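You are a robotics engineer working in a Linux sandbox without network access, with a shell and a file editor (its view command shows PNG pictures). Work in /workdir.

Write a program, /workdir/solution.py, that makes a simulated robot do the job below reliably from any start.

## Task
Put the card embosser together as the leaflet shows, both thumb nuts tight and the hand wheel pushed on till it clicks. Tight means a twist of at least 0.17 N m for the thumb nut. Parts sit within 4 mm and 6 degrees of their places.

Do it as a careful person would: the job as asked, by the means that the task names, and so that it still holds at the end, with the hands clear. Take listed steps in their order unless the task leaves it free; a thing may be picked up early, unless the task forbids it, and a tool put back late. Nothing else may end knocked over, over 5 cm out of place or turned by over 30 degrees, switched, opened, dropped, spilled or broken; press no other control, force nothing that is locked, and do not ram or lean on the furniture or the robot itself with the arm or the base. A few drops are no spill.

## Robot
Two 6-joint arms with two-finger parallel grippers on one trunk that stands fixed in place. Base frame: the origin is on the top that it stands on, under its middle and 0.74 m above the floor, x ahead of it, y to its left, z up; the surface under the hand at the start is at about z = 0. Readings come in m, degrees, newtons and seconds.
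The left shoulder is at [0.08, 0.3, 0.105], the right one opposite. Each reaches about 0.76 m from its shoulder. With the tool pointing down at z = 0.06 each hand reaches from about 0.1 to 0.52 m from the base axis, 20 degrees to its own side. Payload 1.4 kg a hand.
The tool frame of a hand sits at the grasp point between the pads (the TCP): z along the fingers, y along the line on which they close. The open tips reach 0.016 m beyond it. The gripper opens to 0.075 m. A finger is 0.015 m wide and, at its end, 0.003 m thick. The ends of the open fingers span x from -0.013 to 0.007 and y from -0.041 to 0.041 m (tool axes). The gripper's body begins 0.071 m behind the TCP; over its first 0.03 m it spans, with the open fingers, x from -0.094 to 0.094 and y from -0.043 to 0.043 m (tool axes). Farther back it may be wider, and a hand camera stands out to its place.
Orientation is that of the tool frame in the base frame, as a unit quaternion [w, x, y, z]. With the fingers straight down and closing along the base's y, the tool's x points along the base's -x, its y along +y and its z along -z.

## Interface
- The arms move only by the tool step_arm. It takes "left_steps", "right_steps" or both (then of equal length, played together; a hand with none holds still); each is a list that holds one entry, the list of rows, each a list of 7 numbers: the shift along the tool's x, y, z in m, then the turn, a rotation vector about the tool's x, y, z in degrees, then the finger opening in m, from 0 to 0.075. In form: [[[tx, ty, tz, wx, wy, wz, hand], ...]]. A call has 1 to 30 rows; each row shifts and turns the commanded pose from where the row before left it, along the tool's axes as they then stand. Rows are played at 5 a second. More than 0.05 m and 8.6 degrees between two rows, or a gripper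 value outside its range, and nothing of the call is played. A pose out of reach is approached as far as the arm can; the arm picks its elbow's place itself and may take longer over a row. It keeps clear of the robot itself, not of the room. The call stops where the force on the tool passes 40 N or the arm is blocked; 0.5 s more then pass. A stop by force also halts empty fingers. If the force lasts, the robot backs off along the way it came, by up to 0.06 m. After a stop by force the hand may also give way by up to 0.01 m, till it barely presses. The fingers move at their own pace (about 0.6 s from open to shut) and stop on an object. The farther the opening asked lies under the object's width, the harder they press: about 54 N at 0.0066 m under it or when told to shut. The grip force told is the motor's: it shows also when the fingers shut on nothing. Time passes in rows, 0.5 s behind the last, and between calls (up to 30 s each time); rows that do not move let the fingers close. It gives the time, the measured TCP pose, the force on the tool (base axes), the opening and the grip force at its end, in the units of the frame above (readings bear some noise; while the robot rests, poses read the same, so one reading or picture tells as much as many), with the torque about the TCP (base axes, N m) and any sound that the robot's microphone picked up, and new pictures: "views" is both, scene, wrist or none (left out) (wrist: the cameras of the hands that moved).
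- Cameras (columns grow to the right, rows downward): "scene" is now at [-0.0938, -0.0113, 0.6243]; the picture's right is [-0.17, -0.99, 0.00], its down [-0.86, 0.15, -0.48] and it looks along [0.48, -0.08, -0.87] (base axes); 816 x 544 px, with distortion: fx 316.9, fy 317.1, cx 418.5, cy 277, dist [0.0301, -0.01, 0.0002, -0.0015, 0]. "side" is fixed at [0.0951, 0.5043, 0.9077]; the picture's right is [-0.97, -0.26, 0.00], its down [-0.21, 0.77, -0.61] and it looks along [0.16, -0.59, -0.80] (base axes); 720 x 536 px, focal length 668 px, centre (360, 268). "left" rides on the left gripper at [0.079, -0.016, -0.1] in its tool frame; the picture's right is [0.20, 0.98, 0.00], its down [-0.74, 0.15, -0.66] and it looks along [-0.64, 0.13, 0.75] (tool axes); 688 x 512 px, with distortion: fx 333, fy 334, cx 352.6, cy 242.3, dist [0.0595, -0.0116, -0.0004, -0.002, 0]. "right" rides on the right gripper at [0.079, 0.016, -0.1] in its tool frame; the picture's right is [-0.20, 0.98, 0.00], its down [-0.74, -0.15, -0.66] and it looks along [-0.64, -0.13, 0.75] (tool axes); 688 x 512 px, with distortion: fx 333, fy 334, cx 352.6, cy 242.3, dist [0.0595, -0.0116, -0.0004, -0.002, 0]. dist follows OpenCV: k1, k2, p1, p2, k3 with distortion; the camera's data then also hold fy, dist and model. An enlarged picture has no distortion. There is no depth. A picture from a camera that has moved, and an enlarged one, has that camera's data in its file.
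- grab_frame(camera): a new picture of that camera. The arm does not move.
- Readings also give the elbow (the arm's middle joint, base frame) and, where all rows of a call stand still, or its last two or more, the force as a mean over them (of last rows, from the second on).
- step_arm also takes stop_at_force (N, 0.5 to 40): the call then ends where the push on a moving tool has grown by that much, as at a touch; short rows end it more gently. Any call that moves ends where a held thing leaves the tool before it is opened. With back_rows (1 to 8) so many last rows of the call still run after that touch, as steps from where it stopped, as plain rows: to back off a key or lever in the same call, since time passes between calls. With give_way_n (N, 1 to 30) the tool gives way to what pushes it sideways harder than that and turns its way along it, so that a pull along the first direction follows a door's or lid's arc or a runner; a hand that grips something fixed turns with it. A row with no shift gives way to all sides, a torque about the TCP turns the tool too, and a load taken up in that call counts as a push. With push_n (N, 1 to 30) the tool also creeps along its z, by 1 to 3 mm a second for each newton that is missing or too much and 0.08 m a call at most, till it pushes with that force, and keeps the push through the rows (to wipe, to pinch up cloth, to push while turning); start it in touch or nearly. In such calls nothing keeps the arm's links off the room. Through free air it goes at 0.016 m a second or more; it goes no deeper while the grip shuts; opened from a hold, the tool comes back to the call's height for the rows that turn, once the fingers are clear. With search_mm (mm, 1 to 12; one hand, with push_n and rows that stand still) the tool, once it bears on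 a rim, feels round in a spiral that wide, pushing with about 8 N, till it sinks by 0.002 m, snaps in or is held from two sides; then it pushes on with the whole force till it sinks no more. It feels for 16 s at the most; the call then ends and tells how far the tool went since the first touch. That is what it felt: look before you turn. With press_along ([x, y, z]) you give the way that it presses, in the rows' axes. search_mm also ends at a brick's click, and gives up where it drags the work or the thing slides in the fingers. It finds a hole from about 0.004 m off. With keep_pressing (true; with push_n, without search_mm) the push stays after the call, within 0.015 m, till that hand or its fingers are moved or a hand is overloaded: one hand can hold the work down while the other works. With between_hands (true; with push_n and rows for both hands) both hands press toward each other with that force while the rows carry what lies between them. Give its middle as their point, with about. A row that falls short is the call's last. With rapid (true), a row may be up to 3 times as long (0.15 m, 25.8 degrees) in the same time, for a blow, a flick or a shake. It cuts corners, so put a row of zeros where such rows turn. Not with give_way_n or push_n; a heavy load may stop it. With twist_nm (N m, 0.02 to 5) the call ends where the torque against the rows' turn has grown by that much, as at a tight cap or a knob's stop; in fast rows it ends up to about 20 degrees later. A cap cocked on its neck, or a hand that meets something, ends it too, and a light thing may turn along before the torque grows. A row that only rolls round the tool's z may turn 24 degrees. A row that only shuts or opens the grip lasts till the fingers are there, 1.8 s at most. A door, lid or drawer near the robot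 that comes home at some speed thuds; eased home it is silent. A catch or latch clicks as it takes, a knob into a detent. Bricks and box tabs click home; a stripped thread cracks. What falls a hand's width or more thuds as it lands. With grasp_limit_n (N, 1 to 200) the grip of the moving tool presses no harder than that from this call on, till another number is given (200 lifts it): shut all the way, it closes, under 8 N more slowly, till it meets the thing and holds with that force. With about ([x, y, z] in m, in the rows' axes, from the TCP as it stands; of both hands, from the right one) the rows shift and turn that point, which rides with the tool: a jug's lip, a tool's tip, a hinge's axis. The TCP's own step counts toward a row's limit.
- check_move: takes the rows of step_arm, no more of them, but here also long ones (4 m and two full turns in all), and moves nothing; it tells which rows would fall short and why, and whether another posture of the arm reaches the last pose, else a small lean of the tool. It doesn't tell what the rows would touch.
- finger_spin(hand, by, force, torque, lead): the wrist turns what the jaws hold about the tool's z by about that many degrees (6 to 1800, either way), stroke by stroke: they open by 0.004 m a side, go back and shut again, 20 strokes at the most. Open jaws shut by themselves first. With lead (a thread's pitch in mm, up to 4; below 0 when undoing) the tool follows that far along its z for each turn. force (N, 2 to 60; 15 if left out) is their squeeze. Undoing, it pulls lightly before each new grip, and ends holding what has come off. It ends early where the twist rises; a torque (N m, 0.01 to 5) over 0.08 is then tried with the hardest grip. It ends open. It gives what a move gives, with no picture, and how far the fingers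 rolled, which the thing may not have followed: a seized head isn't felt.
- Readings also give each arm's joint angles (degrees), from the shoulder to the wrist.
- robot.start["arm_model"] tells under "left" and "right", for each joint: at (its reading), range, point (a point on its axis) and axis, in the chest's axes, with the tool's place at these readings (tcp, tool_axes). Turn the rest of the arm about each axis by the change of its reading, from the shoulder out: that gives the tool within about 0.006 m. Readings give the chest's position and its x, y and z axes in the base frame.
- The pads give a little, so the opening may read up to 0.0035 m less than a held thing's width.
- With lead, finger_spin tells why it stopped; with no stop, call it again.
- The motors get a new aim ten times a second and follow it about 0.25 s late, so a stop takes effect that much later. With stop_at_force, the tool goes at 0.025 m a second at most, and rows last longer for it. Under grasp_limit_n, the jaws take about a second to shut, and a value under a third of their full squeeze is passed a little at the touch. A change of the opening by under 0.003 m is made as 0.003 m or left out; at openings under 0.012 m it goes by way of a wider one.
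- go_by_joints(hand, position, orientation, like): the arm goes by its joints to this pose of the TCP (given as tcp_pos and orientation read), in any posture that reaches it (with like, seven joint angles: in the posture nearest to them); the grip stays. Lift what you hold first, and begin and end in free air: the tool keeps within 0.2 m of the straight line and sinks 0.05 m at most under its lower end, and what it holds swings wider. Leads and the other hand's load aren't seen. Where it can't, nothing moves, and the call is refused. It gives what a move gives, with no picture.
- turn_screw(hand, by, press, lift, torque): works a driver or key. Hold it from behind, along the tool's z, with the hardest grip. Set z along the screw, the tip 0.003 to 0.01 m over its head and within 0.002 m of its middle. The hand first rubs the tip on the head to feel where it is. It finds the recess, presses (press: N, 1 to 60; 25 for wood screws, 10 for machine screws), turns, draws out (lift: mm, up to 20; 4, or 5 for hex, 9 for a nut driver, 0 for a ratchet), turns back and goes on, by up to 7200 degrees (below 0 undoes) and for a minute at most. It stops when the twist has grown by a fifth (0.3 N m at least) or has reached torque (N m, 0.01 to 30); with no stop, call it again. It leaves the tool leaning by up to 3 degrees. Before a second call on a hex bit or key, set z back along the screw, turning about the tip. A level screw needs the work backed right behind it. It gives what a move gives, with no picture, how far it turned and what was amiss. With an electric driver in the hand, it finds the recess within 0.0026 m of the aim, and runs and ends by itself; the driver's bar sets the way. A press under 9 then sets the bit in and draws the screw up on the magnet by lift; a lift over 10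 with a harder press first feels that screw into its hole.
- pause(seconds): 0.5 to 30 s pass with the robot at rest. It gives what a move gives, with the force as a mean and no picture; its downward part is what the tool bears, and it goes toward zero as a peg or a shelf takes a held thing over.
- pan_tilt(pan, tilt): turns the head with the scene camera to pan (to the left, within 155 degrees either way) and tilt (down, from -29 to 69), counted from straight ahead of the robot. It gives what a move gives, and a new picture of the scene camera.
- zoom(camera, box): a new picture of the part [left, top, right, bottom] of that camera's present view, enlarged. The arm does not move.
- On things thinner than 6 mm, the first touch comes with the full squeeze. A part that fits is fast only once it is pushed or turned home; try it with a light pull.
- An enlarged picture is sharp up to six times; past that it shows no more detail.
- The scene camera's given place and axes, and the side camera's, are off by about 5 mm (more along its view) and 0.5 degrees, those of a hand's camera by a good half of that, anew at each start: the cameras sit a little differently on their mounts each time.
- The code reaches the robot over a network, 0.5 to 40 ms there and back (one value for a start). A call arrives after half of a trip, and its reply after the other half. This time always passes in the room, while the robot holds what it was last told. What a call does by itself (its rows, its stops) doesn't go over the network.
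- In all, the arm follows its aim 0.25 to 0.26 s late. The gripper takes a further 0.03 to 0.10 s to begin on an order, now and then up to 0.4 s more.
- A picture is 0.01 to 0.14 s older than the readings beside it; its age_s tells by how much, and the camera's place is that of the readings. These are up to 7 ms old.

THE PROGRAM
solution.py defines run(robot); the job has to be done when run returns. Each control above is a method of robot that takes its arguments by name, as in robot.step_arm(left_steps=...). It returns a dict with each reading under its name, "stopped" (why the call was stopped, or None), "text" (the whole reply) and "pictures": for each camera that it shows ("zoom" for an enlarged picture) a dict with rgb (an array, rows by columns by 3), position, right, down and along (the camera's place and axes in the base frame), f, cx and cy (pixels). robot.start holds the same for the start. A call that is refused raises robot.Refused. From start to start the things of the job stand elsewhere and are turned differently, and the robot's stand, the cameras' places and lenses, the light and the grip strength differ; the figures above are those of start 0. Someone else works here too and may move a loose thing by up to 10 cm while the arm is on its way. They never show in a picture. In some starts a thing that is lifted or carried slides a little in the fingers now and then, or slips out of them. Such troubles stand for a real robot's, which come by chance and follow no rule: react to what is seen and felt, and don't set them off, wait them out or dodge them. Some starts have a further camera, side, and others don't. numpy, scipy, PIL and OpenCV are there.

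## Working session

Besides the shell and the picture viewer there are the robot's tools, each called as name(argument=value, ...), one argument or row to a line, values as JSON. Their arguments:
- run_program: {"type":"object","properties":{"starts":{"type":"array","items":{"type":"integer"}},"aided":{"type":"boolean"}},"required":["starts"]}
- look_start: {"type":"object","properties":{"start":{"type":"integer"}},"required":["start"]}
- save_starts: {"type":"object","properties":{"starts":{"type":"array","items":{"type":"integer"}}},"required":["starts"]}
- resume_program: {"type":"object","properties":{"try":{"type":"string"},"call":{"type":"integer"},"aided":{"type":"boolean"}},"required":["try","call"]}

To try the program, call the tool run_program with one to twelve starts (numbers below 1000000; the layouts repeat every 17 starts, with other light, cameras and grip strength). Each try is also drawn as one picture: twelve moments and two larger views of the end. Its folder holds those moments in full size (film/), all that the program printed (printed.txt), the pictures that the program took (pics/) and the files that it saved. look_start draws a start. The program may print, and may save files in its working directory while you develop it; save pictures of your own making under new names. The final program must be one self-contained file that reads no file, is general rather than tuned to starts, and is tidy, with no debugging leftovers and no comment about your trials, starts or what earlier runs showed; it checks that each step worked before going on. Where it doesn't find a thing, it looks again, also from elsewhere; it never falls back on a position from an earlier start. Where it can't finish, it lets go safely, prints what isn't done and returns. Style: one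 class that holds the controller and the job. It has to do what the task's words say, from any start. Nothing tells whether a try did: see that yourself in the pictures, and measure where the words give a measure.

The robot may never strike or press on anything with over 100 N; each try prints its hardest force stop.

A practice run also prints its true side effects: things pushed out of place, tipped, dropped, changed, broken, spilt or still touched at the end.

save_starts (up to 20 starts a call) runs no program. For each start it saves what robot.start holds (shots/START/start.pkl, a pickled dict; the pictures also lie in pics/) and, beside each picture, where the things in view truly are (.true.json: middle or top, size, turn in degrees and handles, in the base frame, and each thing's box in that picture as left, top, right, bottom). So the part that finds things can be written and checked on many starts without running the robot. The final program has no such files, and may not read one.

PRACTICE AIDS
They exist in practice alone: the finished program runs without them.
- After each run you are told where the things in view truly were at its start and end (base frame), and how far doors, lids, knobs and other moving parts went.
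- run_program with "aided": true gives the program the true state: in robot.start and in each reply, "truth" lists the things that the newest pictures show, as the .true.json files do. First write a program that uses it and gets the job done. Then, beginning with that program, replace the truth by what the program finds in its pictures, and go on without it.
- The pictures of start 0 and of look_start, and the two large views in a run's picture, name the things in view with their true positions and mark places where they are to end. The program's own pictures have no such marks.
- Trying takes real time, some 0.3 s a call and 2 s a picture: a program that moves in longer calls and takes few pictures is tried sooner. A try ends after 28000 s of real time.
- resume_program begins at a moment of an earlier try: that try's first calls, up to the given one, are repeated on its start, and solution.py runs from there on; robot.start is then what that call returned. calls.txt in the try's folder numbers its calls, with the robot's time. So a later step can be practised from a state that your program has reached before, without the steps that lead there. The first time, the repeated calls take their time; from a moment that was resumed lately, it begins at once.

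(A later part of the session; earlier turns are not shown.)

```bash
cd /workdir && wc -l src/*.py && sed -n 1,380p src/c_job.py
```

```text
  434 src/a_lib.py
  169 src/b_arm.py
  791 src/c_job.py
   81 src/z_dev.py
 1475 total


class Assembly:
    """Controls the robot and does the job. LookupError tells that the held part is gone from
    the fingers, RuntimeError that a step can't be done."""

    def __init__(self, robot):
        self.robot, self.reply = robot, robot.start
        self.arm = arm_of(robot.start, 'right')
        self.frame = thing('frame', frame_pieces())
        self.parts = [thing(kind, part_pieces(kind), seat) for kind, seat in STEPS]
        self.room = shape(room_pieces(), 200)
        self.columns = shape([lathe((51, 0), (51, 260), at=self.arm.points[1][:2] / MM, n=12),
                              lathe((55, 0), (55, 600), n=12)], 20)
        self.built, self.site = self.frame, None
        self.hands, self.white, self.held = {}, None, None

    # ------------------------------------------------------------ moving

    def readings(self):
        """The joint readings, sharpened by the finer reading of the TCP."""
        rounded = np.array(self.reply[self.arm.hand + '_joint angles'])[JOINTS] * DEG
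        tool, jacobian = chain(self.arm, rounded)
        lever = jacobian[:3]
        miss = self.reply[self.arm.hand + '_tcp_pos'] - tool[:3, 3]
        return rounded + lever.T @ np.linalg.solve(lever @ lever.T + 0.02 * np.eye(3), miss)

    def tool(self):
        return tool_at(self.arm, self.readings())

    def play(self, path, extra=0.0, **options):
        """Sends the joints along a path of wanted readings, with extra angles on top."""
        arm = self.arm
        rows = []
        for command in np.clip(np.array(path) + extra - arm.sag, arm.limits[0] + DEG, arm.limits[1] - DEG):
            aim = chain(arm, command)[0]
            whole = difference(aim, arm.aim)
            for left in range(int(max(norm(whole[:3]) / 0.048, norm(whole[3:]) / DEG / 8.4)) + 1, 0, -1):
                step = inverse(arm.aim) @ moved(arm.aim, difference(aim, arm.aim) / left)
                row = np.r_[step[:3, 3].round(4), (rotation_vector(step) / DEG).round(2)]
                arm.aim = arm.aim @ pose(rotation(row[3:] * DEG), row[:3])
                rows.append([*row.tolist(), float(arm.opening)])
        arm.goal = path[-1]
        for first in range(0, len(rows), 30):
            self.reply = self.robot.step_arm(**{arm.hand + '_steps': [rows[first:first + 30]]}, **options)
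            cut_short = self.reply['stopped'] or 'as far as the arm can' in self.reply['text']
            lost = self.held and not self.holding()
            if cut_short or lost:
                arm.goal = self.readings()
            if cut_short:
                arm.aim = chain(arm, arm.goal)[0]
            if lost:
                raise LookupError(f'the {self.held.kind} has left the fingers')
            if cut_short:
                return False
        return True

    def follow(self, path, **options):
        """Plays a path, leading each moving joint by what friction holds it back."""
        path = np.array(path)
        speed = np.diff(np.vstack([self.arm.goal, path]), axis=0)
        total = np.abs(speed).sum(0)
        lead = friction(path) * 0.85 * np.sign(speed) * np.minimum(total / (0.6 * DEG), 1)
        return self.play(path, lead, **options)

    def glide(self, target, stride=0.008):
        """Moves the tool along a straight line."""
        start = tool_at(self.arm, self.arm.goal)
        step = difference(target, start)
        count = int(max(norm(step[:3]) / stride, norm(step[3:]) / DEG / 4)) + 1
        path = [readings_for(self.arm, moved(start, step * (i + 1) / count)) for i in range(count)]
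        if min(slack(self.arm, readings) for readings in path) < -1.5:
            raise RuntimeError('the way is out of reach')
        self.follow(path)

    def shake(self, goal, extra=0.0):
        """Shakes the joints out of their friction, ever more gently, so that they rest on goal."""
        swings = np.repeat(np.linspace(1.3, 0.55, 14) * (-1) ** np.arange(14), 2)
        self.play([goal] * 30, extra + np.outer(np.r_[swings, 0, 0], SHAKE * friction(goal)))

    def settle(self, goal=None):
        """Brings the free arm to rest on goal, and learns how it sags there."""
        goal = self.arm.goal if goal is None else goal
        self.shake(goal)
        self.arm.sag = np.clip(self.arm.sag + 0.7 * (self.readings() - goal), -1.5 * DEG, 1.5 * DEG)

    def set_fingers(self, opening, limit=200):
        self.arm.opening = min(opening, OPEN)
        rows = [[0.0] * 6 + [self.arm.opening]] * 2
        self.reply = self.robot.step_arm(**{self.arm.hand + '_steps': [rows]}, grasp_limit_n=limit)

    def travel(self, target):
        """Takes the tool to the readings target, over whatever stands in between."""
        arm = self.arm
        if target is None:
            raise RuntimeError('the way is out of reach')
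        ends = [tool_at(arm, arm.goal), tool_at(arm, target)]
        need = min(0.018, *[self.clearance(end, arm.opening) - 0.002 for end in ends])
        low = max(end[2, 3] for end in ends)
        for height in np.arange(low, max(low, 0.26) + 0.01, 0.02):
            up, down = [[first] + [raised(arm, end, z) for z in np.linspace(
                end[2, 3], height, int((height - end[2, 3]) / 0.02 + 0.9) + 1)[1:]]
                for first, end in zip((arm.goal, target), ends)]
            if any(readings is None for readings in up + down):
                continue
            over = [tool_at(arm, readings) for readings in between(arm, up[-1], down[-1])]
            short = len(over) <= 3
            if all((short or self.lowest(tool) > 0.07) and self.clearance(tool, arm.opening) > need for tool in over):
                stops = up + down[::-1]
                self.follow([step for a, b in zip(stops, stops[1:]) for step in between(arm, a, b)])
                return
        raise RuntimeError('there is no clear way')

    # ------------------------------------------------------------ room to move

    def hand(self, opening):
        key = round(opening / MM)
        if key not in self.hands:
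            self.hands[key] = shape(hand_pieces(key * MM), 3)
        return self.hands[key]

    def standing(self, without=None):
        """The models and poses of the things whose places are known."""
        return [(item.coarse, item.pose) for item in [self.frame] + self.parts
                if item.pose is not None and item is not self.held and item is not without]

    def carried(self, tool, opening):
        load = [(self.held.coarse, tool @ self.held.grip)] if self.held else []
        return [(self.hand(opening), tool)] + load

    def lowest(self, tool):
        return min(apply(at, model.probes)[:, 2].min() for model, at in self.carried(tool, self.arm.opening))

    def surroundings(self):
        room = [] if self.site is None else [(self.room, self.site)]
        return [(self.columns, np.eye(4))] + room

    def clearance(self, tool, opening, loaded=True, without=None):
        movers = self.carried(tool, opening)[:2 if loaded else 1]
        least = 0.02
        for mover in movers:
            for obstacle in self.standing(without) + self.surroundings():
                least = gap_between(*mover, *obstacle, least)
        return least

    def ease(self, tools, opening, without=None):
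        """How comfortably the empty hand takes these poses, in degrees or mm to spare."""
        least = 4.0
        for tool in tools:
            least = min(least, slack(self.arm, readings_for(self.arm, tool)))
            if least < 0:
                return least
        return min(least, *[self.clearance(tool, opening, False, without) / MM for tool in tools])

    # ------------------------------------------------------------ seeing

    def look(self, points=None):
        """A picture from the wrist camera, enlarged to take in the points."""
        lens = self.arm.lens
        middle, half = lens.size / 2, lens.size / 2
        lens.eye = self.tool() @ self.arm.mount
        if points is not None:
            pixels = np.clip(project(lens, np.array(points)), 0, lens.size)
            half = half * np.clip((np.ptp(pixels, axis=0) / lens.size).max() * 1.1, 0.25, 1)
            middle = np.clip((pixels.min(0) + pixels.max(0)) / 2, half, lens.size - half)
        corners = np.r_[middle - half, middle + half].round().astype(int).tolist()
        shot = self.robot.zoom(camera=self.arm.hand, box=corners)['pictures']['zoom']
        return picture(shot, lens.eye, self.white)

    def around(self, item, margin):
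        """Points that span a thing and a margin in mm round it."""
        at = item.pose if item is not self.held else self.tool() @ item.grip
        return (apply(at, item.coarse.probes)[:, None] + np.vstack([np.eye(3), -np.eye(3)]) * margin * MM).reshape(-1, 3)

    def blockers(self, item):
        """What may hide a thing from the camera."""
        hand = self.carried(self.tool(), self.reply[self.arm.hand + '_opening'])
        return hand[:1 if item is self.held else 2] + self.standing(item)

    def measure(self, pic, item, at, firmness, reach=12, across=Z, expected=None):
        """Fits a thing that should lie within reach mm of a pose. None if it isn't there."""
        blockers = self.blockers(self.frame if item is self.built else item)
        pixels = reach * MM * pic.f / norm(apply(at, item.model.middle) - pic.eye[:3, 3])
        colour = item.kind if item.kind != 'frame' else None
        guess = slide(pic, colour, item.model, at, pixels, blockers, 2 if pixels < 50 else 4, across)
        best = max((fit(pic, item.model, start, firmness, blockers, at if expected is None else expected)
                    for start in (at, guess.pose)), key=lambda found: found.match)
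        best.colour = colour_share(pic, item.kind, item.model, best.pose, blockers)
        return best if best.match > 0.6 and (best.colour > 0.5 or not colour) else None

    def search(self, pic, item, attitudes, step=0.04):
        """Looks for a thing all over the picture's part of the work area."""
        blockers = self.blockers(item)
        colour = cv2.integral(painted(pic, item.kind))
        level = 4 if item.model.radius > 0.04 else 2
        guesses = []
        for x in np.arange(0.12, 0.56, step):
            for y in np.arange(-0.48, 0.2, step):
                spot = apply(pose(place=(x, y, 0)) @ attitudes[0], item.model.middle)
                pixel, scale = project(pic, spot), pic.f / norm(spot - pic.eye[:3, 3])
                (left, top), (right, bottom) = np.clip(
                    [pixel - step * scale, pixel + step * scale], 0, pic.size).astype(int)
                area = colour[bottom, right] - colour[top, right] - colour[bottom, left] + colour[top, left]
                if in_picture(pic, pixel) and area > (0.01 * scale) ** 2:
                    reach = 16 * np.ceil(0.65 * step * scale / 16)
                    guesses += [slide(pic, item.kind, item.coarse, pose(place=(x, y, 0)) @ attitude, reach,
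                                      blockers[:1], level) for attitude in attitudes]
        guesses = [guess for guess in guesses if guess.share > 0.4 and self.vacant(item, guess.pose)]
        guesses.sort(key=lambda guess: -guess.score * min(guess.share + 0.3, 1))
        fits = [self.measure(pic, item, guess.pose, belief((10, 10, 4), (2, 2, 8)), 4) for guess in guesses[:8]]
        fits = [found for found in fits if found and found.match > 0.7 and found.colour > 0.7 and found.share > 0.45]
        return max(fits, key=lambda found: found.match + 0.1 * found.share, default=None)

    def vacant(self, item, at):
        """Whether a thing could lie there: in the room and not within another."""
        if self.frame.pose is None:
            return True
        middle = apply(at, item.model.middle)
        x, y, _ = apply(inverse(self.site), middle)
        return x < 0.16 and y > -0.44 and all(
            norm(apply(other.pose, other.model.middle) - middle) > 0.016 for other in self.parts
            if other is not item and other is not self.held and other.pose is not None)

    def view_of(self, point, yaw, height=0.17):
        """Readings from which the camera has the point well in view."""
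        hinge = unit(np.cross(point - self.arm.points[0], Z))
        sight = self.arm.mount[:3, :3] @ (0, -0.36, 1)
        for lean in range(0, 60, 3):
            axes = (turn(hinge, lean) @ turn(Z, yaw) @ turn(Y, 180))[:3, :3]
            eye, way = axes @ self.arm.mount[:3, 3], axes @ sight
            tool = pose(axes, point - eye - way * (point[2] - eye[2] - height) / way[2])
            readings = readings_for(self.arm, tool)
            if slack(self.arm, readings) > 0 and self.clearance(tool, self.arm.opening) > 0.008:
                return readings
        return None

    def see_frame(self, pic, reach=10, firmness=belief(4, 0.7)):
        """Brings the frame's pose, and that of the parts in it, up to date."""
        expected = pose(self.site[:3, :3], self.frame.pose[:3, 3])
        found = self.measure(pic, self.built, self.frame.pose, firmness, reach, pic.eye[:3, 2], expected)
        if found:
            self.frame.pose = found.pose
            for part in self.parts:
                if part.fitted is not None:
                    part.pose = found.pose @ part.fitted
        return found

    def view_frame(self):
        self.arm.opening = 0.0
        self.travel(self.view_of(apply(self.site, np.array([-25, 0, 45]) * MM), -40, 0.16))

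    def take_landmark(self, part):
        """Measures a fitted part well, so that it can stand in for the frame where that is hidden."""
        self.view_frame()
        pic = self.look()
        for _ in range(3):
            self.built = thing('frame', frame_pieces() + [
                placed(piece, other.fitted) for other in self.parts
                if other.kind in LANDMARKS and other.fitted is not None for piece in part_pieces(other.kind)])
            self.see_frame(pic)
            found = self.measure(pic, part, part.pose, belief((2, 2, 0.02), (0.01, 0.01, 2), self.frame.pose), 3)
            print('  landmark',self.robot.n,found and ('%.2f'%found.match,fmt(inverse(self.seated(part))@found.pose)),fmt(self.frame.pose))#DEV
            if found:
                part.fitted = inverse(self.frame.pose) @ found.pose

    def see_stud(self, nut):
        """Finds just where the nut's stud stands, since the bridge plate has play on it."""
        stud = shape([lathe((3, 0.5), (3, 10.5), (2, 11.5), n=16)], 0.4)
        pic = self.look(apply(self.seated(nut), np.vstack([np.eye(3), -np.eye(3)]) * 0.04))
        self.see_frame(pic)
        at = self.frame.pose @ nut.seat
        found = fit(pic, stud, at, belief((1, 1, 0.02), 0.01, at), self.blockers(self.frame), widths=(3, 2, 1.5, 1))
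        print('  stud',self.robot.n,'%.2f %.2f'%(found.match,found.share),fmt(inverse(at)@found.pose))#DEV
        pic.items.append((stud,found.pose,True,self.blockers(self.frame)))#DEV
        if found.match > 0.6 and norm(difference(found.pose, at)[:3]) < 0.002:
            nut.seat = inverse(self.frame.pose) @ found.pose

    # ------------------------------------------------------------ getting to know the place

    def align_camera(self, pic):
        """Finds how the camera really sits, from where the fingers show."""
        outline, tool = finger_outline(self.reply[self.arm.hand + '_opening']), self.tool()
        guess = slide(pic, None, outline, tool, 24, across=pic.eye[:3, 2])
        found = fit(pic, outline, guess.pose, belief(5, 0.15), expected=tool)
        return inverse(found.pose) @ pic.eye if found.match > 0.85 else None

    def find_frame(self):
        for point, yaw in (((0.33, -0.04, 0.03), -60), ((0.36, -0.08, 0.03), 10), ((0.33, 0.06, 0.03), 40),
                           ((0.33, -0.2, 0.03), -60)):
            self.travel(self.view_of(np.array(point), yaw, 0.2))
            pic = self.look()
            self.white = pic.white
            found = self.search(pic, self.frame, [turn(Z, angle) for angle in (0, -7, 7, -14, 14)], 0.05)
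            if found:
                self.frame.pose = self.site = found.pose
                return
        raise RuntimeError("the frame isn't to be seen")

    def calibrate(self):
        """Views the frame, which stands level on the table, from several sides, and works out
        the camera's mount and the errors of the joint readings from that."""
        arm, views, mounts = self.arm, [], []
        for x, y, yaw, height in ((30, -20, -55, 0.17), (30, 50, 0, 0.2), (-30, 20, 100, 0.17), (-50, -50, 50, 0.17),
                                  (-10, -60, -10, 0.17)):
            target = self.view_of(apply(self.frame.pose, np.array([x, y, 40]) * MM), yaw, height)
            if target is None:
                continue
            self.travel(target)
            pic = self.look()
            mounts.append(self.align_camera(pic))
            if self.see_frame(pic, 25, belief(15, 5)):
                views.append((self.readings(), inverse(self.frame.pose) @ pic.eye))
        mounts = [difference(mount, arm.mount) for mount in mounts if mount is not None]
        if len(views) < 2 or not mounts:
            raise RuntimeError("the camera can't be calibrated")
        arm.mount = moved(arm.mount, np.median(mounts, axis=0))
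        start = pose(place=self.frame.pose[:3, 3] * (1, 1, 0))

        def misses(x):
            frame = moved(start, np.r_[x[6:9], 0, 0, x[9]])
            errors = [difference(frame @ eye, chain(arm, readings + x[:6])[0] @ arm.mount) for readings, eye in views]
            return np.r_[(errors / np.repeat([1.2 * MM, 0.3 * DEG], 3)).ravel(),
                         x[:6] / (np.array([1, 1, 1, 1.5, 2, 3]) * DEG), x[8] / MM]

        x = least_squares(misses, np.zeros(10), x_scale=0.01).x
        print((misses(x)[:-7].reshape(-1,6)*np.repeat([1.2,.3],3)).round(1))#DEV
        arm.offset = x[:6]
        self.frame.pose = self.site = moved(start, np.r_[x[6:9], 0, 0, x[9]])

    def attitudes(self, part):
        """The ways in which a part may lie."""
        step, span = {'thumb nut': (1, 0.5), 'rubber roller': (6, 360), 'hand wheel': (12, 180)}.get(
            part.kind, (6 if part.model.radius > 0.04 else 15, 180))
        return [shift(0, 0, height) @ turn(Z, yaw) for height in KINDS[part.kind].rest
                for yaw in np.arange(0, span, step) - span / 2]

    def survey(self, wanted):
        """Looks over the work area, view by view, until the wanted parts are found."""
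        self.set_fingers(0.0)
        for x, y, yaw in ((-30, -180, -75), (-50, -290, -75), (60, -230, -20), (-110, -250, -60),
                          (-20, -230, 60), (-90, -60, -50), (0, 80, 50), (70, -60, 20)):
            target = self.view_of(apply(self.site, np.array([x, y, 15]) * MM), yaw)
            if target is None:
                continue
            self.travel(target)
            pic = self.look()
            for part in sorted(self.parts, key=lambda part: -part.model.radius):
                if part.pose is None:
                    found = self.search(pic, part, self.attitudes(part))
                    part.pose = found and found.pose
            if all(part.pose is not None for part in wanted):
                return

    # ------------------------------------------------------------ choosing a grip

    def seated(self, part, back=0.0, twin=None):
        """The part's pose at its seat, or back mm before it."""
        twin = part.twin if twin is None else twin
        return self.frame.pose @ shift(KINDS[part.kind].way * back) @ part.seat @ twin

    def best_twin(self, part, ease_with):
        """The easiest of the part's like-looking turns, as (ease, twin)."""
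        best = (-99.0, None)
        for index, twin in enumerate(KINDS[part.kind].twins):
            if best[0] < 3.5 - 0.1 * index:
                best = max(best, (ease_with(twin) - 0.1 * index, twin), key=lambda option: option[0])
        return best

    def ease_lying(self, part, at, grip):
        return self.best_twin(part, lambda twin: self.ease(
            [shift(0, 0, up) @ at @ twin @ grip for up in (0, 14, 30)], KINDS[part.kind].spread[0], part))

    def ease_seated(self, part, grip):
        kind = KINDS[part.kind]

        def ease_with(twin):
            tools = [self.seated(part, back, twin) @ grip for back in (kind.entry + 12, kind.short, kind.entry / 2)]
            ease = self.ease(tools, kind.spread[1], part)
            if part.kind != 'hand wheel' or ease < -20:
                return ease
```

```bash
cd /workdir && sed -n 381,800p src/c_job.py
```

```text
            goal, seat = readings_for(self.arm, tools[1]), self.seated(part)
            return min(ease, slack(self.arm, goal + bend(self.arm, goal, seat[:3, 3], -seat[:3, 1] * PUSH)) + 2)

        return self.best_twin(part, ease_with)

    def choose_grip(self, part, at, ease_there):
        """The grip that suits both the part lying at a pose and the place where it goes."""
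        best = Record(score=-99.0, ease=-99.0)
        for grip in KINDS[part.kind].grips:
            if best.score >= 4 - grip.cost:
                break
            here, twin = self.ease_lying(part, at, grip.tool)
            if here - grip.cost > best.score:
                there, twin_there = ease_there(grip.tool)
                if min(here, there) - grip.cost > best.score:
                    best = Record(score=min(here, there) - grip.cost, ease=min(here, there), tool=grip.tool,
                                  twin=twin, twin_there=twin_there)
        return best

    # ------------------------------------------------------------ taking a part

    def see_lying(self, part, margin, reach):
        pic = self.look(self.around(part, margin))
        found = self.measure(pic, part, part.pose, belief((8, 8, 3), (1, 1, 8)), reach)
        if found:
            part.pose = found.pose
        return found

    def see_grip(self, pic):
        """Finds how the held part lies in the fingers now."""
        part, tool = self.held, self.tool()
        firmness = belief((5, 1.5, 5), (3, 10, 3), tool)
        if part.gauged is not None:
            firmness = belief((3, 3, 0.02), 0.2, pic.eye)
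        for swing in (0, 12, -12, 25, -25):
            at = tool @ turn(Y, swing, np.array([0, 0, 0.008])) @ part.grip
            found = self.measure(pic, part, at, firmness, 10, pic.eye[:3, 2])
            if found and found.match > 0.7:
                part.grip = inverse(tool) @ found.pose
                return found
        return None

    def holding(self):
        width = KINDS[self.held.kind].width
        return width - 0.005 < self.reply[self.arm.hand + '_opening'] < width + 0.003

    def rise(self, millimetres):
        start = tool_at(self.arm, self.arm.goal)
        heights = start[2, 3] + np.linspace(0, millimetres, int(millimetres / 8) + 2)[1:] * MM
        self.follow([readings for readings in (raised(self.arm, start, z) for z in heights) if readings is not None])

    def take(self, part, plan):
        """Picks the part up by the planned grip. False if it doesn't lie where it was seen."""
        kind = KINDS[part.kind]
        part.pose = planned = part.pose @ plan.twin
        self.arm.opening = kind.spread[0]
        tool = part.pose @ plan.tool
        self.travel(raised(self.arm, tool, tool[2, 3] + 0.05))
        if not self.see_lying(part, 25, 15):
            part.pose = None
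            return False
        change = difference(part.pose, planned)
        if norm(change[:3]) > 0.012 or norm(change[3:]) > 6 * DEG:
            return False
        self.glide(shift(0, 0, 30) @ part.pose @ plan.tool)
        self.glide(shift(0, 0, 3) @ part.pose @ plan.tool)
        for _ in range(3):
            if not self.see_lying(part, 15, 8):
                part.pose = None
                self.rise(50)
                return False
            miss = difference(part.pose @ plan.tool, self.tool())
            print('  grasp miss',miss[:3]/MM,miss[3:]/DEG)#DEV
            if norm(miss[:3]) < 0.0015 and norm(miss[3:]) < 2 * DEG:
                break
            self.settle(readings_for(self.arm, part.pose @ plan.tool))
        self.set_fingers(kind.width - 0.008)
        self.held, part.grip = part, inverse(self.tool()) @ part.pose
        self.arm.empty_sag = self.arm.sag.copy()
        print('  gripped',self.reply['right_opening'],self.reply['right_gripper_force'])#DEV
        if not self.holding():
            self.let_go(kind.spread[0], 50)
            return False
        self.rise(30)
        return True

    def let_go(self, opening, rise):
        part = self.held
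        part.pose, part.gauged, self.held = self.tool() @ part.grip, None, None
        self.arm.goal = self.readings()
        self.play([self.arm.goal])
        self.set_fingers(opening)
        self.arm.sag = self.arm.empty_sag
        self.rise(rise)

    # ------------------------------------------------------------ putting a part in

    def sunk(self, readings, millimetres):
        """The readings after the shoulder alone has lowered the tool: at the frame's
        height that is straight down, and friction holds the other joints still."""
        return readings - np.eye(6)[1] * millimetres * MM / chain(self.arm, readings)[1][2, 1]

    def see_both(self, part):
        """Measures the held part and the frame in one picture."""
        pic = self.look(self.around(part, 35) if part.kind.endswith('block') else None)
        if part.kind == 'thumb nut':
            self.see_frame(pic)
            pic = self.look(self.around(part, 20))
        if not self.see_grip(pic):
            raise RuntimeError(f"the {part.kind} isn't to be seen in the fingers")
        if part.kind != 'thumb nut':
            self.see_frame(pic)
        return pic

    def astray(self, part, at, back):
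        """How far, along the frame's axes, the part's leading points are off their way in."""
        probes = part.coarse.probes
        lead = probes @ part.twin[:3, :3].T @ KINDS[part.kind].way
        front = probes[lead < lead.min() + MM]
        off = (apply(at, front) - apply(self.seated(part, back), front)) @ self.frame.pose[:3, :3]
        return off[np.abs(off).argmax(0), range(3)]

    def advanced(self, part, readings, millimetres):
        """The readings after the held part has gone so far along its way in."""
        if part.kind != 'hand wheel':
            return self.sunk(readings, millimetres)
        step = pose(place=-self.frame.pose[:3, 1] * millimetres * MM)
        return readings_for(self.arm, step @ tool_at(self.arm, readings))

    def line_up(self, part, gap=5.0):
        """Brings the held part to rest gap mm before its way in."""
        kind = KINDS[part.kind]
        for attempt in range(10):
            touch = readings_for(self.arm, self.seated(part, kind.entry) @ inverse(part.grip))
            goal = self.advanced(part, touch, -gap)
            if attempt == 0:
                self.follow(between(self.arm, self.arm.goal, goal, 0.008))
            self.settle(goal)
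            self.see_both(part)
            height = self.before_seat(part) - kind.entry
            off = self.astray(part, tool_at(self.arm, self.advanced(part, self.readings(), height)) @ part.grip, kind.entry)
            print('  line up',self.robot.n,'height %.1f'%height,'off',off/MM,'joints',(self.readings()-goal)/DEG,'grip',fmt(part.grip))#DEV
            if (np.abs(off) < kind.play * (1 + attempt / 10)).all():
                break
        return height

    def before_seat(self, part):
        """How many mm the held part still has to go."""
        off = (self.tool() @ part.grip - self.seated(part))[:3, 3]
        return off @ self.frame.pose[:3, :3] @ KINDS[part.kind].way / MM

    def work_to(self, target, shake=1.0):
        """Takes the tool straight to a pose, shaking the joints so that the part finds its way."""
        start = tool_at(self.arm, self.arm.goal)
        step = difference(target, start)
        count = 2 * int(norm(step[:3]) / 0.008) + 4
        shares = np.minimum(np.arange(1, count + 5) / count, 1)
        path = np.repeat([readings_for(self.arm, moved(start, step * share)) for share in shares], 2, axis=0)
        swings = np.repeat(np.r_[[shake] * count, 0.9, 0.7, 0.5, 0] * (-1) ** np.arange(count + 4), 2)
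        self.play(path, np.outer(swings, SHAKE) * friction(path))

    def work_in(self, part, back, shake=1.0):
        self.work_to(self.seated(part, back) @ inverse(part.grip), shake)

    def sink(self, part, millimetres, enough):
        """Lowers the held part by the shoulder alone, ever more firmly, until it is enough mm before its seat."""
        goal = self.sunk(self.arm.goal, millimetres)
        for lead in (0.1, 0.7, 1.3):
            self.play([goal] * 3, np.eye(6)[1] * (friction(goal) + lead * DEG))
            print('  sunk',lead,'in %.1f'%(KINDS[part.kind].entry-self.before_seat(part)))#DEV
            if self.before_seat(part) < enough:
                return

    def press(self, wheel, back, force):
        """Presses the held wheel along the stub, back mm before its seat. Each joint is led by
        what the force bends it, so the soft wrist keeps the wheel square."""
        at = self.seated(wheel, back)
        goal = readings_for(self.arm, at @ inverse(wheel.grip))
        self.shake(goal, bend(self.arm, goal, at[:3, 3], -at[:3, 1] * force))

    def gauge(self, nut):
        """Sets the held nut's flat on the tip of the stud, to learn how far off the camera it is."""
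        entry = KINDS[nut.kind].entry
        tool = self.seated(nut, entry + 6) @ inverse(nut.grip) @ shift(0, 7, 0)
        self.glide(tool)
        self.settle()
        self.sink(nut, 11, 0)
        sight = apply(self.tool() @ nut.grip, nut.model.middle) - self.see_both(nut).eye[:3, 3]
        print('  gauge',self.before_seat(nut)-entry,fmt(inverse(self.frame.pose@nut.seat)@self.tool()@nut.grip))#DEV
        correction = pose(place=sight / sight[2] * (entry - self.before_seat(nut)) * MM)
        nut.gauged = nut.grip = inverse(self.tool()) @ correction @ self.tool() @ nut.grip
        self.rise(12)

    def enter(self, part):
        """Lines the held part up and starts it on its way in. False if it stays out."""
        kind = KINDS[part.kind]
        if part.kind == 'thumb nut':
            self.gauge(part)
        if part.kind == 'hand wheel':
            self.line_up(part, 3)
            self.press(part, kind.entry - 2, 1.2)
        else:
            self.sink(part, self.line_up(part, 5) + 7, kind.entry - 4)
            for shake in (1.2, 1.7):
                if self.before_seat(part) > kind.entry - 4:
                    self.work_in(part, kind.entry - 10, shake)
                    print('  shaken',shake,'in %.1f'%(kind.entry-self.before_seat(part)))#DEV
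        self.see_both(part)
        print('  seen in %.1f'%(kind.entry-self.before_seat(part)))#DEV
        return self.before_seat(part) < kind.entry - 3.3

    def push_home(self, wheel):
        """Pushes the wheel on, ever harder, until it clicks."""
        for force in (3, 3, 12, 18, 22, 26, 30, 34):
            self.press(wheel, max(self.before_seat(wheel) - 2, 1), force)
            clicked = any(sound in self.reply['text'] for sound in ('snap', 'click'))
            print('  push',force,'%.1f'%self.before_seat(wheel),self.reply['right_contact_force'])#DEV
            if clicked:
                break
            self.see_frame(self.look())
        self.press(wheel, self.before_seat(wheel), 0)
        return clicked

    def insert(self, part):
        """Takes the held part to its seat and lets go of it there."""
        kind = KINDS[part.kind]
        tool = self.seated(part, kind.entry + kind.hover) @ inverse(part.grip)
        self.travel(raised(self.arm, tool, tool[2, 3]))
        self.settle()
        self.see_both(part)
        if part.kind == 'thumb nut':
            self.see_stud(part)
        for _ in range(5):
            if self.enter(part):
                break
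            self.glide(self.seated(part, kind.entry + 8) @ inverse(part.grip))
        else:
            raise RuntimeError(f"the {part.kind} won't go in")
        if part.kind == 'hand wheel':
            if not self.push_home(part):
                raise RuntimeError("the hand wheel doesn't click")
            self.let_go(kind.spread[1], 70)
            return
        self.work_in(part, kind.short or -4)
        print('  down %.1f'%self.before_seat(part),self.reply['right_contact_force'])#DEV
        self.let_go(kind.spread[1], kind.entry + 25)

    def sits(self, part):
        """Whether the part is seen at its seat."""
        part.pose = self.seated(part, 6 if part.kind == 'thumb nut' else 0)
        for attempt in range(2):
            if attempt:
                self.view_frame()
            pic = self.look(self.around(part, 50))
            self.see_frame(pic)
            part.pose = self.seated(part, 6 if part.kind == 'thumb nut' else 0)
            found = self.measure(pic, part, part.pose, belief(3, 3), 5)
            print('  placed',self.robot.n,found and ('%.2f %.2f'%(found.match,found.share),fmt(inverse(self.seated(part))@found.pose)))#DEV
            if found:
                off = difference(found.pose, part.pose)
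                if norm(off[:3]) < 0.003 and norm(off[3:]) < 4 * DEG:
                    return True
        part.pose = found and found.pose
        return False

    def stroke_for(self, nut):
        """The tool's poses, from the seated nut, through the widest clockwise stroke."""
        x, y, _ = apply(inverse(self.frame.pose), self.arm.points[0]) - nut.seat[:3, 3]
        outward = np.arctan2(-y, -x) / DEG
        for half in (60, 45, 30, 20):
            for tilt in (10, 15, 20, 25):
                tools = [self.frame.pose @ nut.seat @ grasp(outward + yaw, tilt, (0, 0, 9.5), 3.5)
                         for yaw in np.arange(half, -half - 1, -5)]
                if self.ease([shift(0, 0, 7) @ tool for tool in tools[::2]], KINDS[nut.kind].spread[1], nut) > 1:
                    print('  stroke',half,tilt)#DEV
                    return [inverse(self.frame.pose @ nut.seat) @ tool for tool in tools]
        raise RuntimeError("the thumb nut can't be turned")

    def height_of(self, nut, guess):
        """Measures how many mm the nut stands above its seat. None if it isn't on its stud."""
        pic = self.look(self.around(nut, 45))
        self.see_frame(pic)
        found = self.measure(pic, nut, self.seated(nut, guess), belief((0.3, 0.3, 3), 0.5), 3)
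        return found and (inverse(self.seated(nut)) @ found.pose)[2, 3] / MM

    def tighten(self, nut, height):
        """Turns the nut down its stud, stroke by stroke, until it twice withstands the torque."""
        spread, stroke, firm = KINDS[nut.kind].spread[1], self.stroke_for(nut), 0

        def path():
            return [readings_for(self.arm, self.seated(nut, height, np.eye(4)) @ tool) for tool in stroke]

        self.arm.opening = spread
        above = shift(0, 0, 25) @ tool_at(self.arm, path()[0])
        self.travel(raised(self.arm, above, above[2, 3]))
        self.see_frame(self.look())
        self.follow(between(self.arm, self.arm.goal, path()[0], 0.008))
        for count in range(70):
            self.settle(path()[0])
            if count % 4 == 0:
                seen = self.height_of(nut, height)
                print('  stroke',count,'height %.1f'%height,seen)#DEV
                height = height if seen is None else seen
            self.set_fingers(0.0, 32)
            start = self.tool()
            stopped = not self.follow(path()[1:], twist_nm=0.25)
            turned = -difference(self.tool(), start)[5] / DEG
            if stopped: print('  stopped after %.0f'%turned,self.reply['right_moment'])#DEV
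            firm = (firm + 1 if turned < 25 else 1) if stopped else 0
            height = max(height - turned / 360, 0)
            self.set_fingers(spread)
            if firm == 2:
                break
            self.follow(path()[:round(turned / 5)][::-2] + path()[:1])
        seen = self.height_of(nut, 0)
        print('  final',seen)#DEV
        self.rise(30)
        if firm < 2:
            raise RuntimeError("the thumb nut doesn't get tight")

    def free_spots(self, part):
        """Poses in which the part could stand where fitted parts have lain."""
        for other in self.parts:
            if other.fitted is not None and other.model.radius > 0.04:
                for along in (0, 20, -20):
                    x, y, z = apply(other.lay, Y * along * MM)
                    height = z + (KINDS[part.kind].rest[0] - KINDS[other.kind].rest[0]) * MM
                    spot = pose(self.site[:3, :3], (x, y, height))
                    if all(gap_between(part.coarse, spot, *obstacle) > 0.012 for obstacle in self.standing(part)):
                        yield spot

    def restage(self, part):
        """Moves the part to where it can be gripped as its seat needs."""
        best = Record(score=-99.0)
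        for spot in self.free_spots(part):
            onward = self.choose_grip(part, spot, lambda grip: self.ease_seated(part, grip))
            if onward.score > best.score:
                plan = self.choose_grip(part, part.pose, lambda grip: self.ease_lying(part, spot, grip))
                if min(plan.score, onward.score) > best.score:
                    best = Record(score=min(plan.score, onward.score), plan=plan, spot=spot @ plan.twin_there)
            if best.score > 1:
                break
        print('  stage',best.score,best.plan.ease,fmt(best.plan.tool@turn(Y,180)),fmt(best.spot))#DEV
        if best.score < -8:
            raise RuntimeError(f"the {part.kind} is out of reach")
        if self.take(part, best.plan):
            self.put_down(part, best.spot)

    def put_down(self, part, spot):
        tool = shift(0, 0, 25) @ spot @ inverse(part.grip)
        self.travel(raised(self.arm, tool, tool[2, 3]))
        self.see_grip(self.look(self.around(part, 25)))
        self.work_to(shift(0, 0, -5) @ spot @ inverse(part.grip))
        self.let_go(KINDS[part.kind].spread[0], 40)

    def plan_for(self, part):
        """The best grip for a part, for which a like part that lies better may stand in."""
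        options = [(self.choose_grip(other, other.pose, lambda grip: self.ease_seated(part, grip)), other)
                   for other in self.parts if other.kind == part.kind and other.fitted is None and other.pose is not None]
        plan, other = max(options, key=lambda option: option[0].score)
        part.pose, other.pose = other.pose, part.pose
        return plan

    def fit_part(self, part):
        """One go at fitting a part, from wherever it lies."""
        if part.pose is None:
            self.survey([part])
        if part.pose is None:
            raise RuntimeError(f"the {part.kind} isn't to be found")
        plan = self.plan_for(part)
        print('  plan',part.kind,'ease %.1f'%plan.ease,fmt(plan.tool@turn(Y,180)),fmt(part.pose))#DEV
        part.twin, part.lay = plan.twin_there, part.pose
        if plan.ease < 0:
            self.restage(part)
        elif self.take(part, plan):
            self.insert(part)
            if self.sits(part):
                if part.kind == 'thumb nut':
                    self.tighten(part, 6)
                part.fitted, part.pose = inverse(self.frame.pose) @ self.seated(part), self.seated(part)
                if part.kind in LANDMARKS + ('thumb nut',):
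                    self.take_landmark(part if part.kind in LANDMARKS else self.parts[7])

    def assemble(self):
        if self.frame.pose is None:#DEV
            self.find_frame()
            self.calibrate()
            self.survey(self.parts)
        for part in self.parts:
            for _ in range(8):
                if part.fitted is not None:
                    break
                self.mark(part.kind)#DEV
                try:
                    self.fit_part(part)
                except LookupError as trouble:
                    if type(trouble) is not LookupError: raise#DEV
                    print(trouble)
                    self.mark('lost')#DEV
                    self.let_go(self.arm.opening, 40)
                    part.pose = None
            else:
                raise RuntimeError(f"the {part.kind} can't be fitted")

    def run(self):
        self.assemble()
        self.view_frame()


def run(robot):
    Assembly(robot).run()
```

```bash
cd /workdir && cat src/b_arm.py
```

```text
# ---------------------------------------------------------------- the arm

JOINTS = [0, 1, 3, 4, 5, 6]
STIFFNESS = np.array([80, 80, 80, 10, 10, 10])  # N m per radian
SHAKE = np.array([1, 1, -1, 1, 1, 1])  # joints that swing like this hardly move the tool
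TIP = 15.7  # from the TCP to the fingers' ends
OPEN = 0.075


def arm_of(start, hand):
    """The arm's chain and state. offset leads from joint readings to true angles, sag from
    a command to the readings at rest, goal holds the readings wanted, aim the commanded pose."""
    model, chest = start['arm_model'][hand], np.array(start['chest position'])
    shot = start['pictures'][hand]
    w, x, y, z = start[hand + '_orientation']
    read = pose(Rotation.from_quat([x, y, z, w]).as_matrix(), start[hand + '_tcp_pos'])
    camera = Rotation.from_matrix(np.c_[shot['right'], shot['down'], shot['along']]).as_matrix()
    return Record(
        hand=hand, zero=np.array(model['at'])[JOINTS] * DEG, limits=np.array(model['range'])[JOINTS].T * DEG,
        points=np.array(model['point'])[JOINTS] + chest, axes=unit(np.array(model['axis'])[JOINTS]),
        home=pose(Rotation.from_matrix(np.transpose(model['tool_axes'])).as_matrix(), model['tcp'] + chest),
        mount=inverse(read) @ pose(camera, shot['position']),
        lens=Record(f=shot['f'], centre=np.array([shot['cx'], shot['cy']]), size=np.array(shot['rgb'].shape[1::-1])),
        offset=np.zeros(6), sag=np.zeros(6), goal=np.array(start[hand + '_joint angles'])[JOINTS] * DEG,
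        aim=read, opening=start[hand + '_opening'])


def chain(arm, angles):
    """The tool's pose and its Jacobian."""
    axes, place, lines_ = np.eye(3), np.zeros(3), []
    for axis, point, angle in zip(arm.axes, arm.points, angles - arm.zero):
        lines_.append((axes @ axis, axes @ point + place))
        axes = axes @ rotation(axis * angle)
        place = lines_[-1][1] - axes @ point
    tool = pose(axes, place) @ arm.home
    along, through = np.array(lines_).transpose(1, 0, 2)
    return tool, np.vstack([np.cross(along, tool[:3, 3] - through).T, along.T])


def tool_at(arm, readings):
    return chain(arm, readings + arm.offset)[0]


def readings_for(arm, target):
    """The joint readings at which the tool truly has this pose, or None."""
    x, y = target[:2, 3] - arm.points[0][:2]
    angles = arm.zero.copy()
    angles[0] = np.arctan2(y, x)
    angles[5] = (angles[0] - np.arctan2(-target[0, 1], target[1, 1]) + np.pi) % (2 * np.pi) - np.pi
    for _ in range(25):
        tool, jacobian = chain(arm, angles)
        error = difference(target, tool)
        if np.abs(error).max() < 1e-5:
            return angles - arm.offset
        step = np.linalg.solve(jacobian.T @ jacobian + 1e-6 * np.eye(6), jacobian.T @ error)
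        angles += step * min(1, 0.5 / np.abs(step).max())
    return None


def friction(readings):
    """The lag at which each joint starts to slide. The shoulder's grows as the arm reaches out."""
    shoulder = np.maximum(np.asarray(readings) * np.eye(6)[1], -15 * DEG)
    return np.array([0.5, 0.88, 1.2, 0.95, 1.0, 0.72]) * DEG + 0.015 * shoulder


def bend(arm, readings, point, force):
    """How far each joint's command has to lead it for the tool to press with a force at a point."""
    tool, jacobian = chain(arm, readings + arm.offset)
    return np.r_[force, np.cross(point - tool[:3, 3], force)] @ jacobian / STIFFNESS


def slack(arm, readings):
    """Degrees between the joints and their limits, beyond what shaking them takes."""
    if readings is None:
        return -99.0
    return min((readings - arm.limits[0]).min(), (arm.limits[1] - readings).min()) / DEG - 2.5


def raised(arm, tool, height):
    """Readings for the tool at another height, leaning outward as far as the wrist needs."""
    tool = pose(tool[:3, :3], [*tool[:2, 3], height])
    hinge = unit(np.cross(tool[:3, 3] - arm.points[0], Z))
    for lean in range(0, 60, 3):
        readings = readings_for(arm, turn(hinge, lean, tool[:3, 3]) @ tool)
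        if readings is not None:
            readings[5] = np.clip(readings[5], arm.limits[0, 5] + 2.6 * DEG, arm.limits[1, 5] - 2.6 * DEG)
        if slack(arm, readings) > 0:
            return readings
    return None


def between(arm, start, end, stride=0.025, swing=7.0):
    """Readings in even steps from start, which is left out, to end."""
    step = difference(tool_at(arm, end), tool_at(arm, start))
    count = max(norm(step[:3]) / stride, norm(step[3:]) / DEG / swing, np.abs(end - start).max() / DEG / swing)
    return list(np.linspace(start, end, int(count) + 2)[1:])


def grasp(yaw, tilt, anchor, depth):
    """A tool pose from above whose fingers reach depth past the anchor."""
    return shift(anchor) @ turn(Z, yaw) @ turn(Y, 180 - tilt) @ shift(0, 0, depth - TIP)


# ---------------------------------------------------------------- the parts

def part_kind(width, spread, rest, entry, play, grips, twins, short=0.0, way=Z, hover=22):
    """Sizes in mm. width lies between the fingers and spread is their opening before and after
    the grip. rest lists the heights at which the part lies. It first meets the frame entry from
    its seat, along way, may then be off by play (along the frame's axes), and is let go short of
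    the seat. twins are the turns that leave it looking the same."""
    return Record(width=width * MM, spread=np.array(spread) * MM, rest=rest, entry=entry, way=way, short=short, hover=hover,
                  play=np.array(play) * MM, twins=twins,
                  grips=[Record(tool=grasp(*grip), cost=cost) for *grip, cost in sorted(grips, key=lambda g: g[-1])])


def across(height, depth, places, yaws=(90,)):
    return [(yaw, tilt, (0, y, height), depth, abs(tilt - 10) / 12 + abs(y) / 10)
            for yaw in yaws for tilt in range(-10, 31, 5) for y in places]


def upright(height, depth):
    return [(0, tilt, (0, 0, height), depth, abs(tilt - 10) / 12) for tilt in range(-25, 31, 5)]


HALF_TURNS = [turn(Z, 0), turn(Z, 180)]
ROLLS = [turn(Y, angle) for angle in (0, 10, -10)]
KINDS = {
    'feed table': part_kind(44, (66, 56), [4], 8, (1, 1, 9), across(46.5, 9, (0, -10)), HALF_TURNS),
    'rubber roller': part_kind(32, (50, 42), [20], 62, (1.5, 1.5, 9), across(0, 8, (0, -8, -16, 8), (90, -90)), ROLLS),
    'bearing block': part_kind(19.4, (38, 30), [4], 50, (1, 0.3, 9), upright(15.5, 4.5), HALF_TURNS, 3),
    'fluted roller': part_kind(32, (50, 44), [20], 30, (1.5, 1.5, 9), across(0, 8, (0, -8)),
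                               [roll @ half for roll in ROLLS for half in HALF_TURNS]),
    'pressure block': part_kind(19.4, (38, 30), [4], 18, (1, 0.3, 9), upright(14, 4), HALF_TURNS, 3),
    'bridge plate': part_kind(52, (72, 66), [13, 2], 19, (0.6, 0.6, 9), across(4, 6, (0, -10)), HALF_TURNS),
    'thumb nut': part_kind(24, (42, 36), [4], 11.5, (0.5, 0.5, 9), upright(9.5, 4),
                           [turn(Z, angle) for angle in sorted(range(-180, 180, 15), key=abs)], 3),
    'hand wheel': part_kind(51, (70, 64), [30], 18, (1.2, 9, 1.6),
                            [(90, tilt, (0, 0, 0), 8, abs(tilt + 10) / 8) for tilt in range(-22, 3, 3)]
                            + [(-90, tilt, (0, 0, 0), 8, 2) for tilt in range(0, 25, 8)],
                            [turn(Y, angle) for angle in (0, 10, -10, 20, -20, 30, -30, -40, -46, -52, -58)],
                            way=Y, hover=14),
}

# The leaflet's steps: each part and its seat in the frame.
STEPS = [
    ('feed table', (-54, 0, 12)),
    ('rubber roller', (0, 0, 44)),
    ('bearing block', (0, -60, 50)), ('bearing block', (0, 60, 50)),
    ('fluted roller', (0, 0, 76)),
    ('pressure block', (0, -60, 82)), ('pressure block', (0, 60, 82)),
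    ('bridge plate', (0, 0, 100)),
    ('thumb nut', (-17, -60, 108)), ('thumb nut', (17, 60, 108)),
    ('hand wheel', (0, 81, 44)),
]
PUSH = 30  # newtons that the wheel may need
LANDMARKS = ('feed table', 'bridge plate')


def thing(kind, pieces, seat=(0, 0, 0)):
    return Record(kind=kind, model=shape(pieces), coarse=shape(pieces, 3), seat=shift(seat), pose=None,
                  grip=None, fitted=None, lay=None, gauged=None, twin=np.eye(4))


def room_pieces():
    """What the hand keeps clear of, from the frame: table, leaflets and the wall at the right."""
    return [box(-600, 600, -700, 700, -60, 6), box(-600, 600, -700, -435, 0, 600),
            prism([(0, 158), (0, 500), (400, 500), (400, 460)], -500, 700, axis=1)]
```

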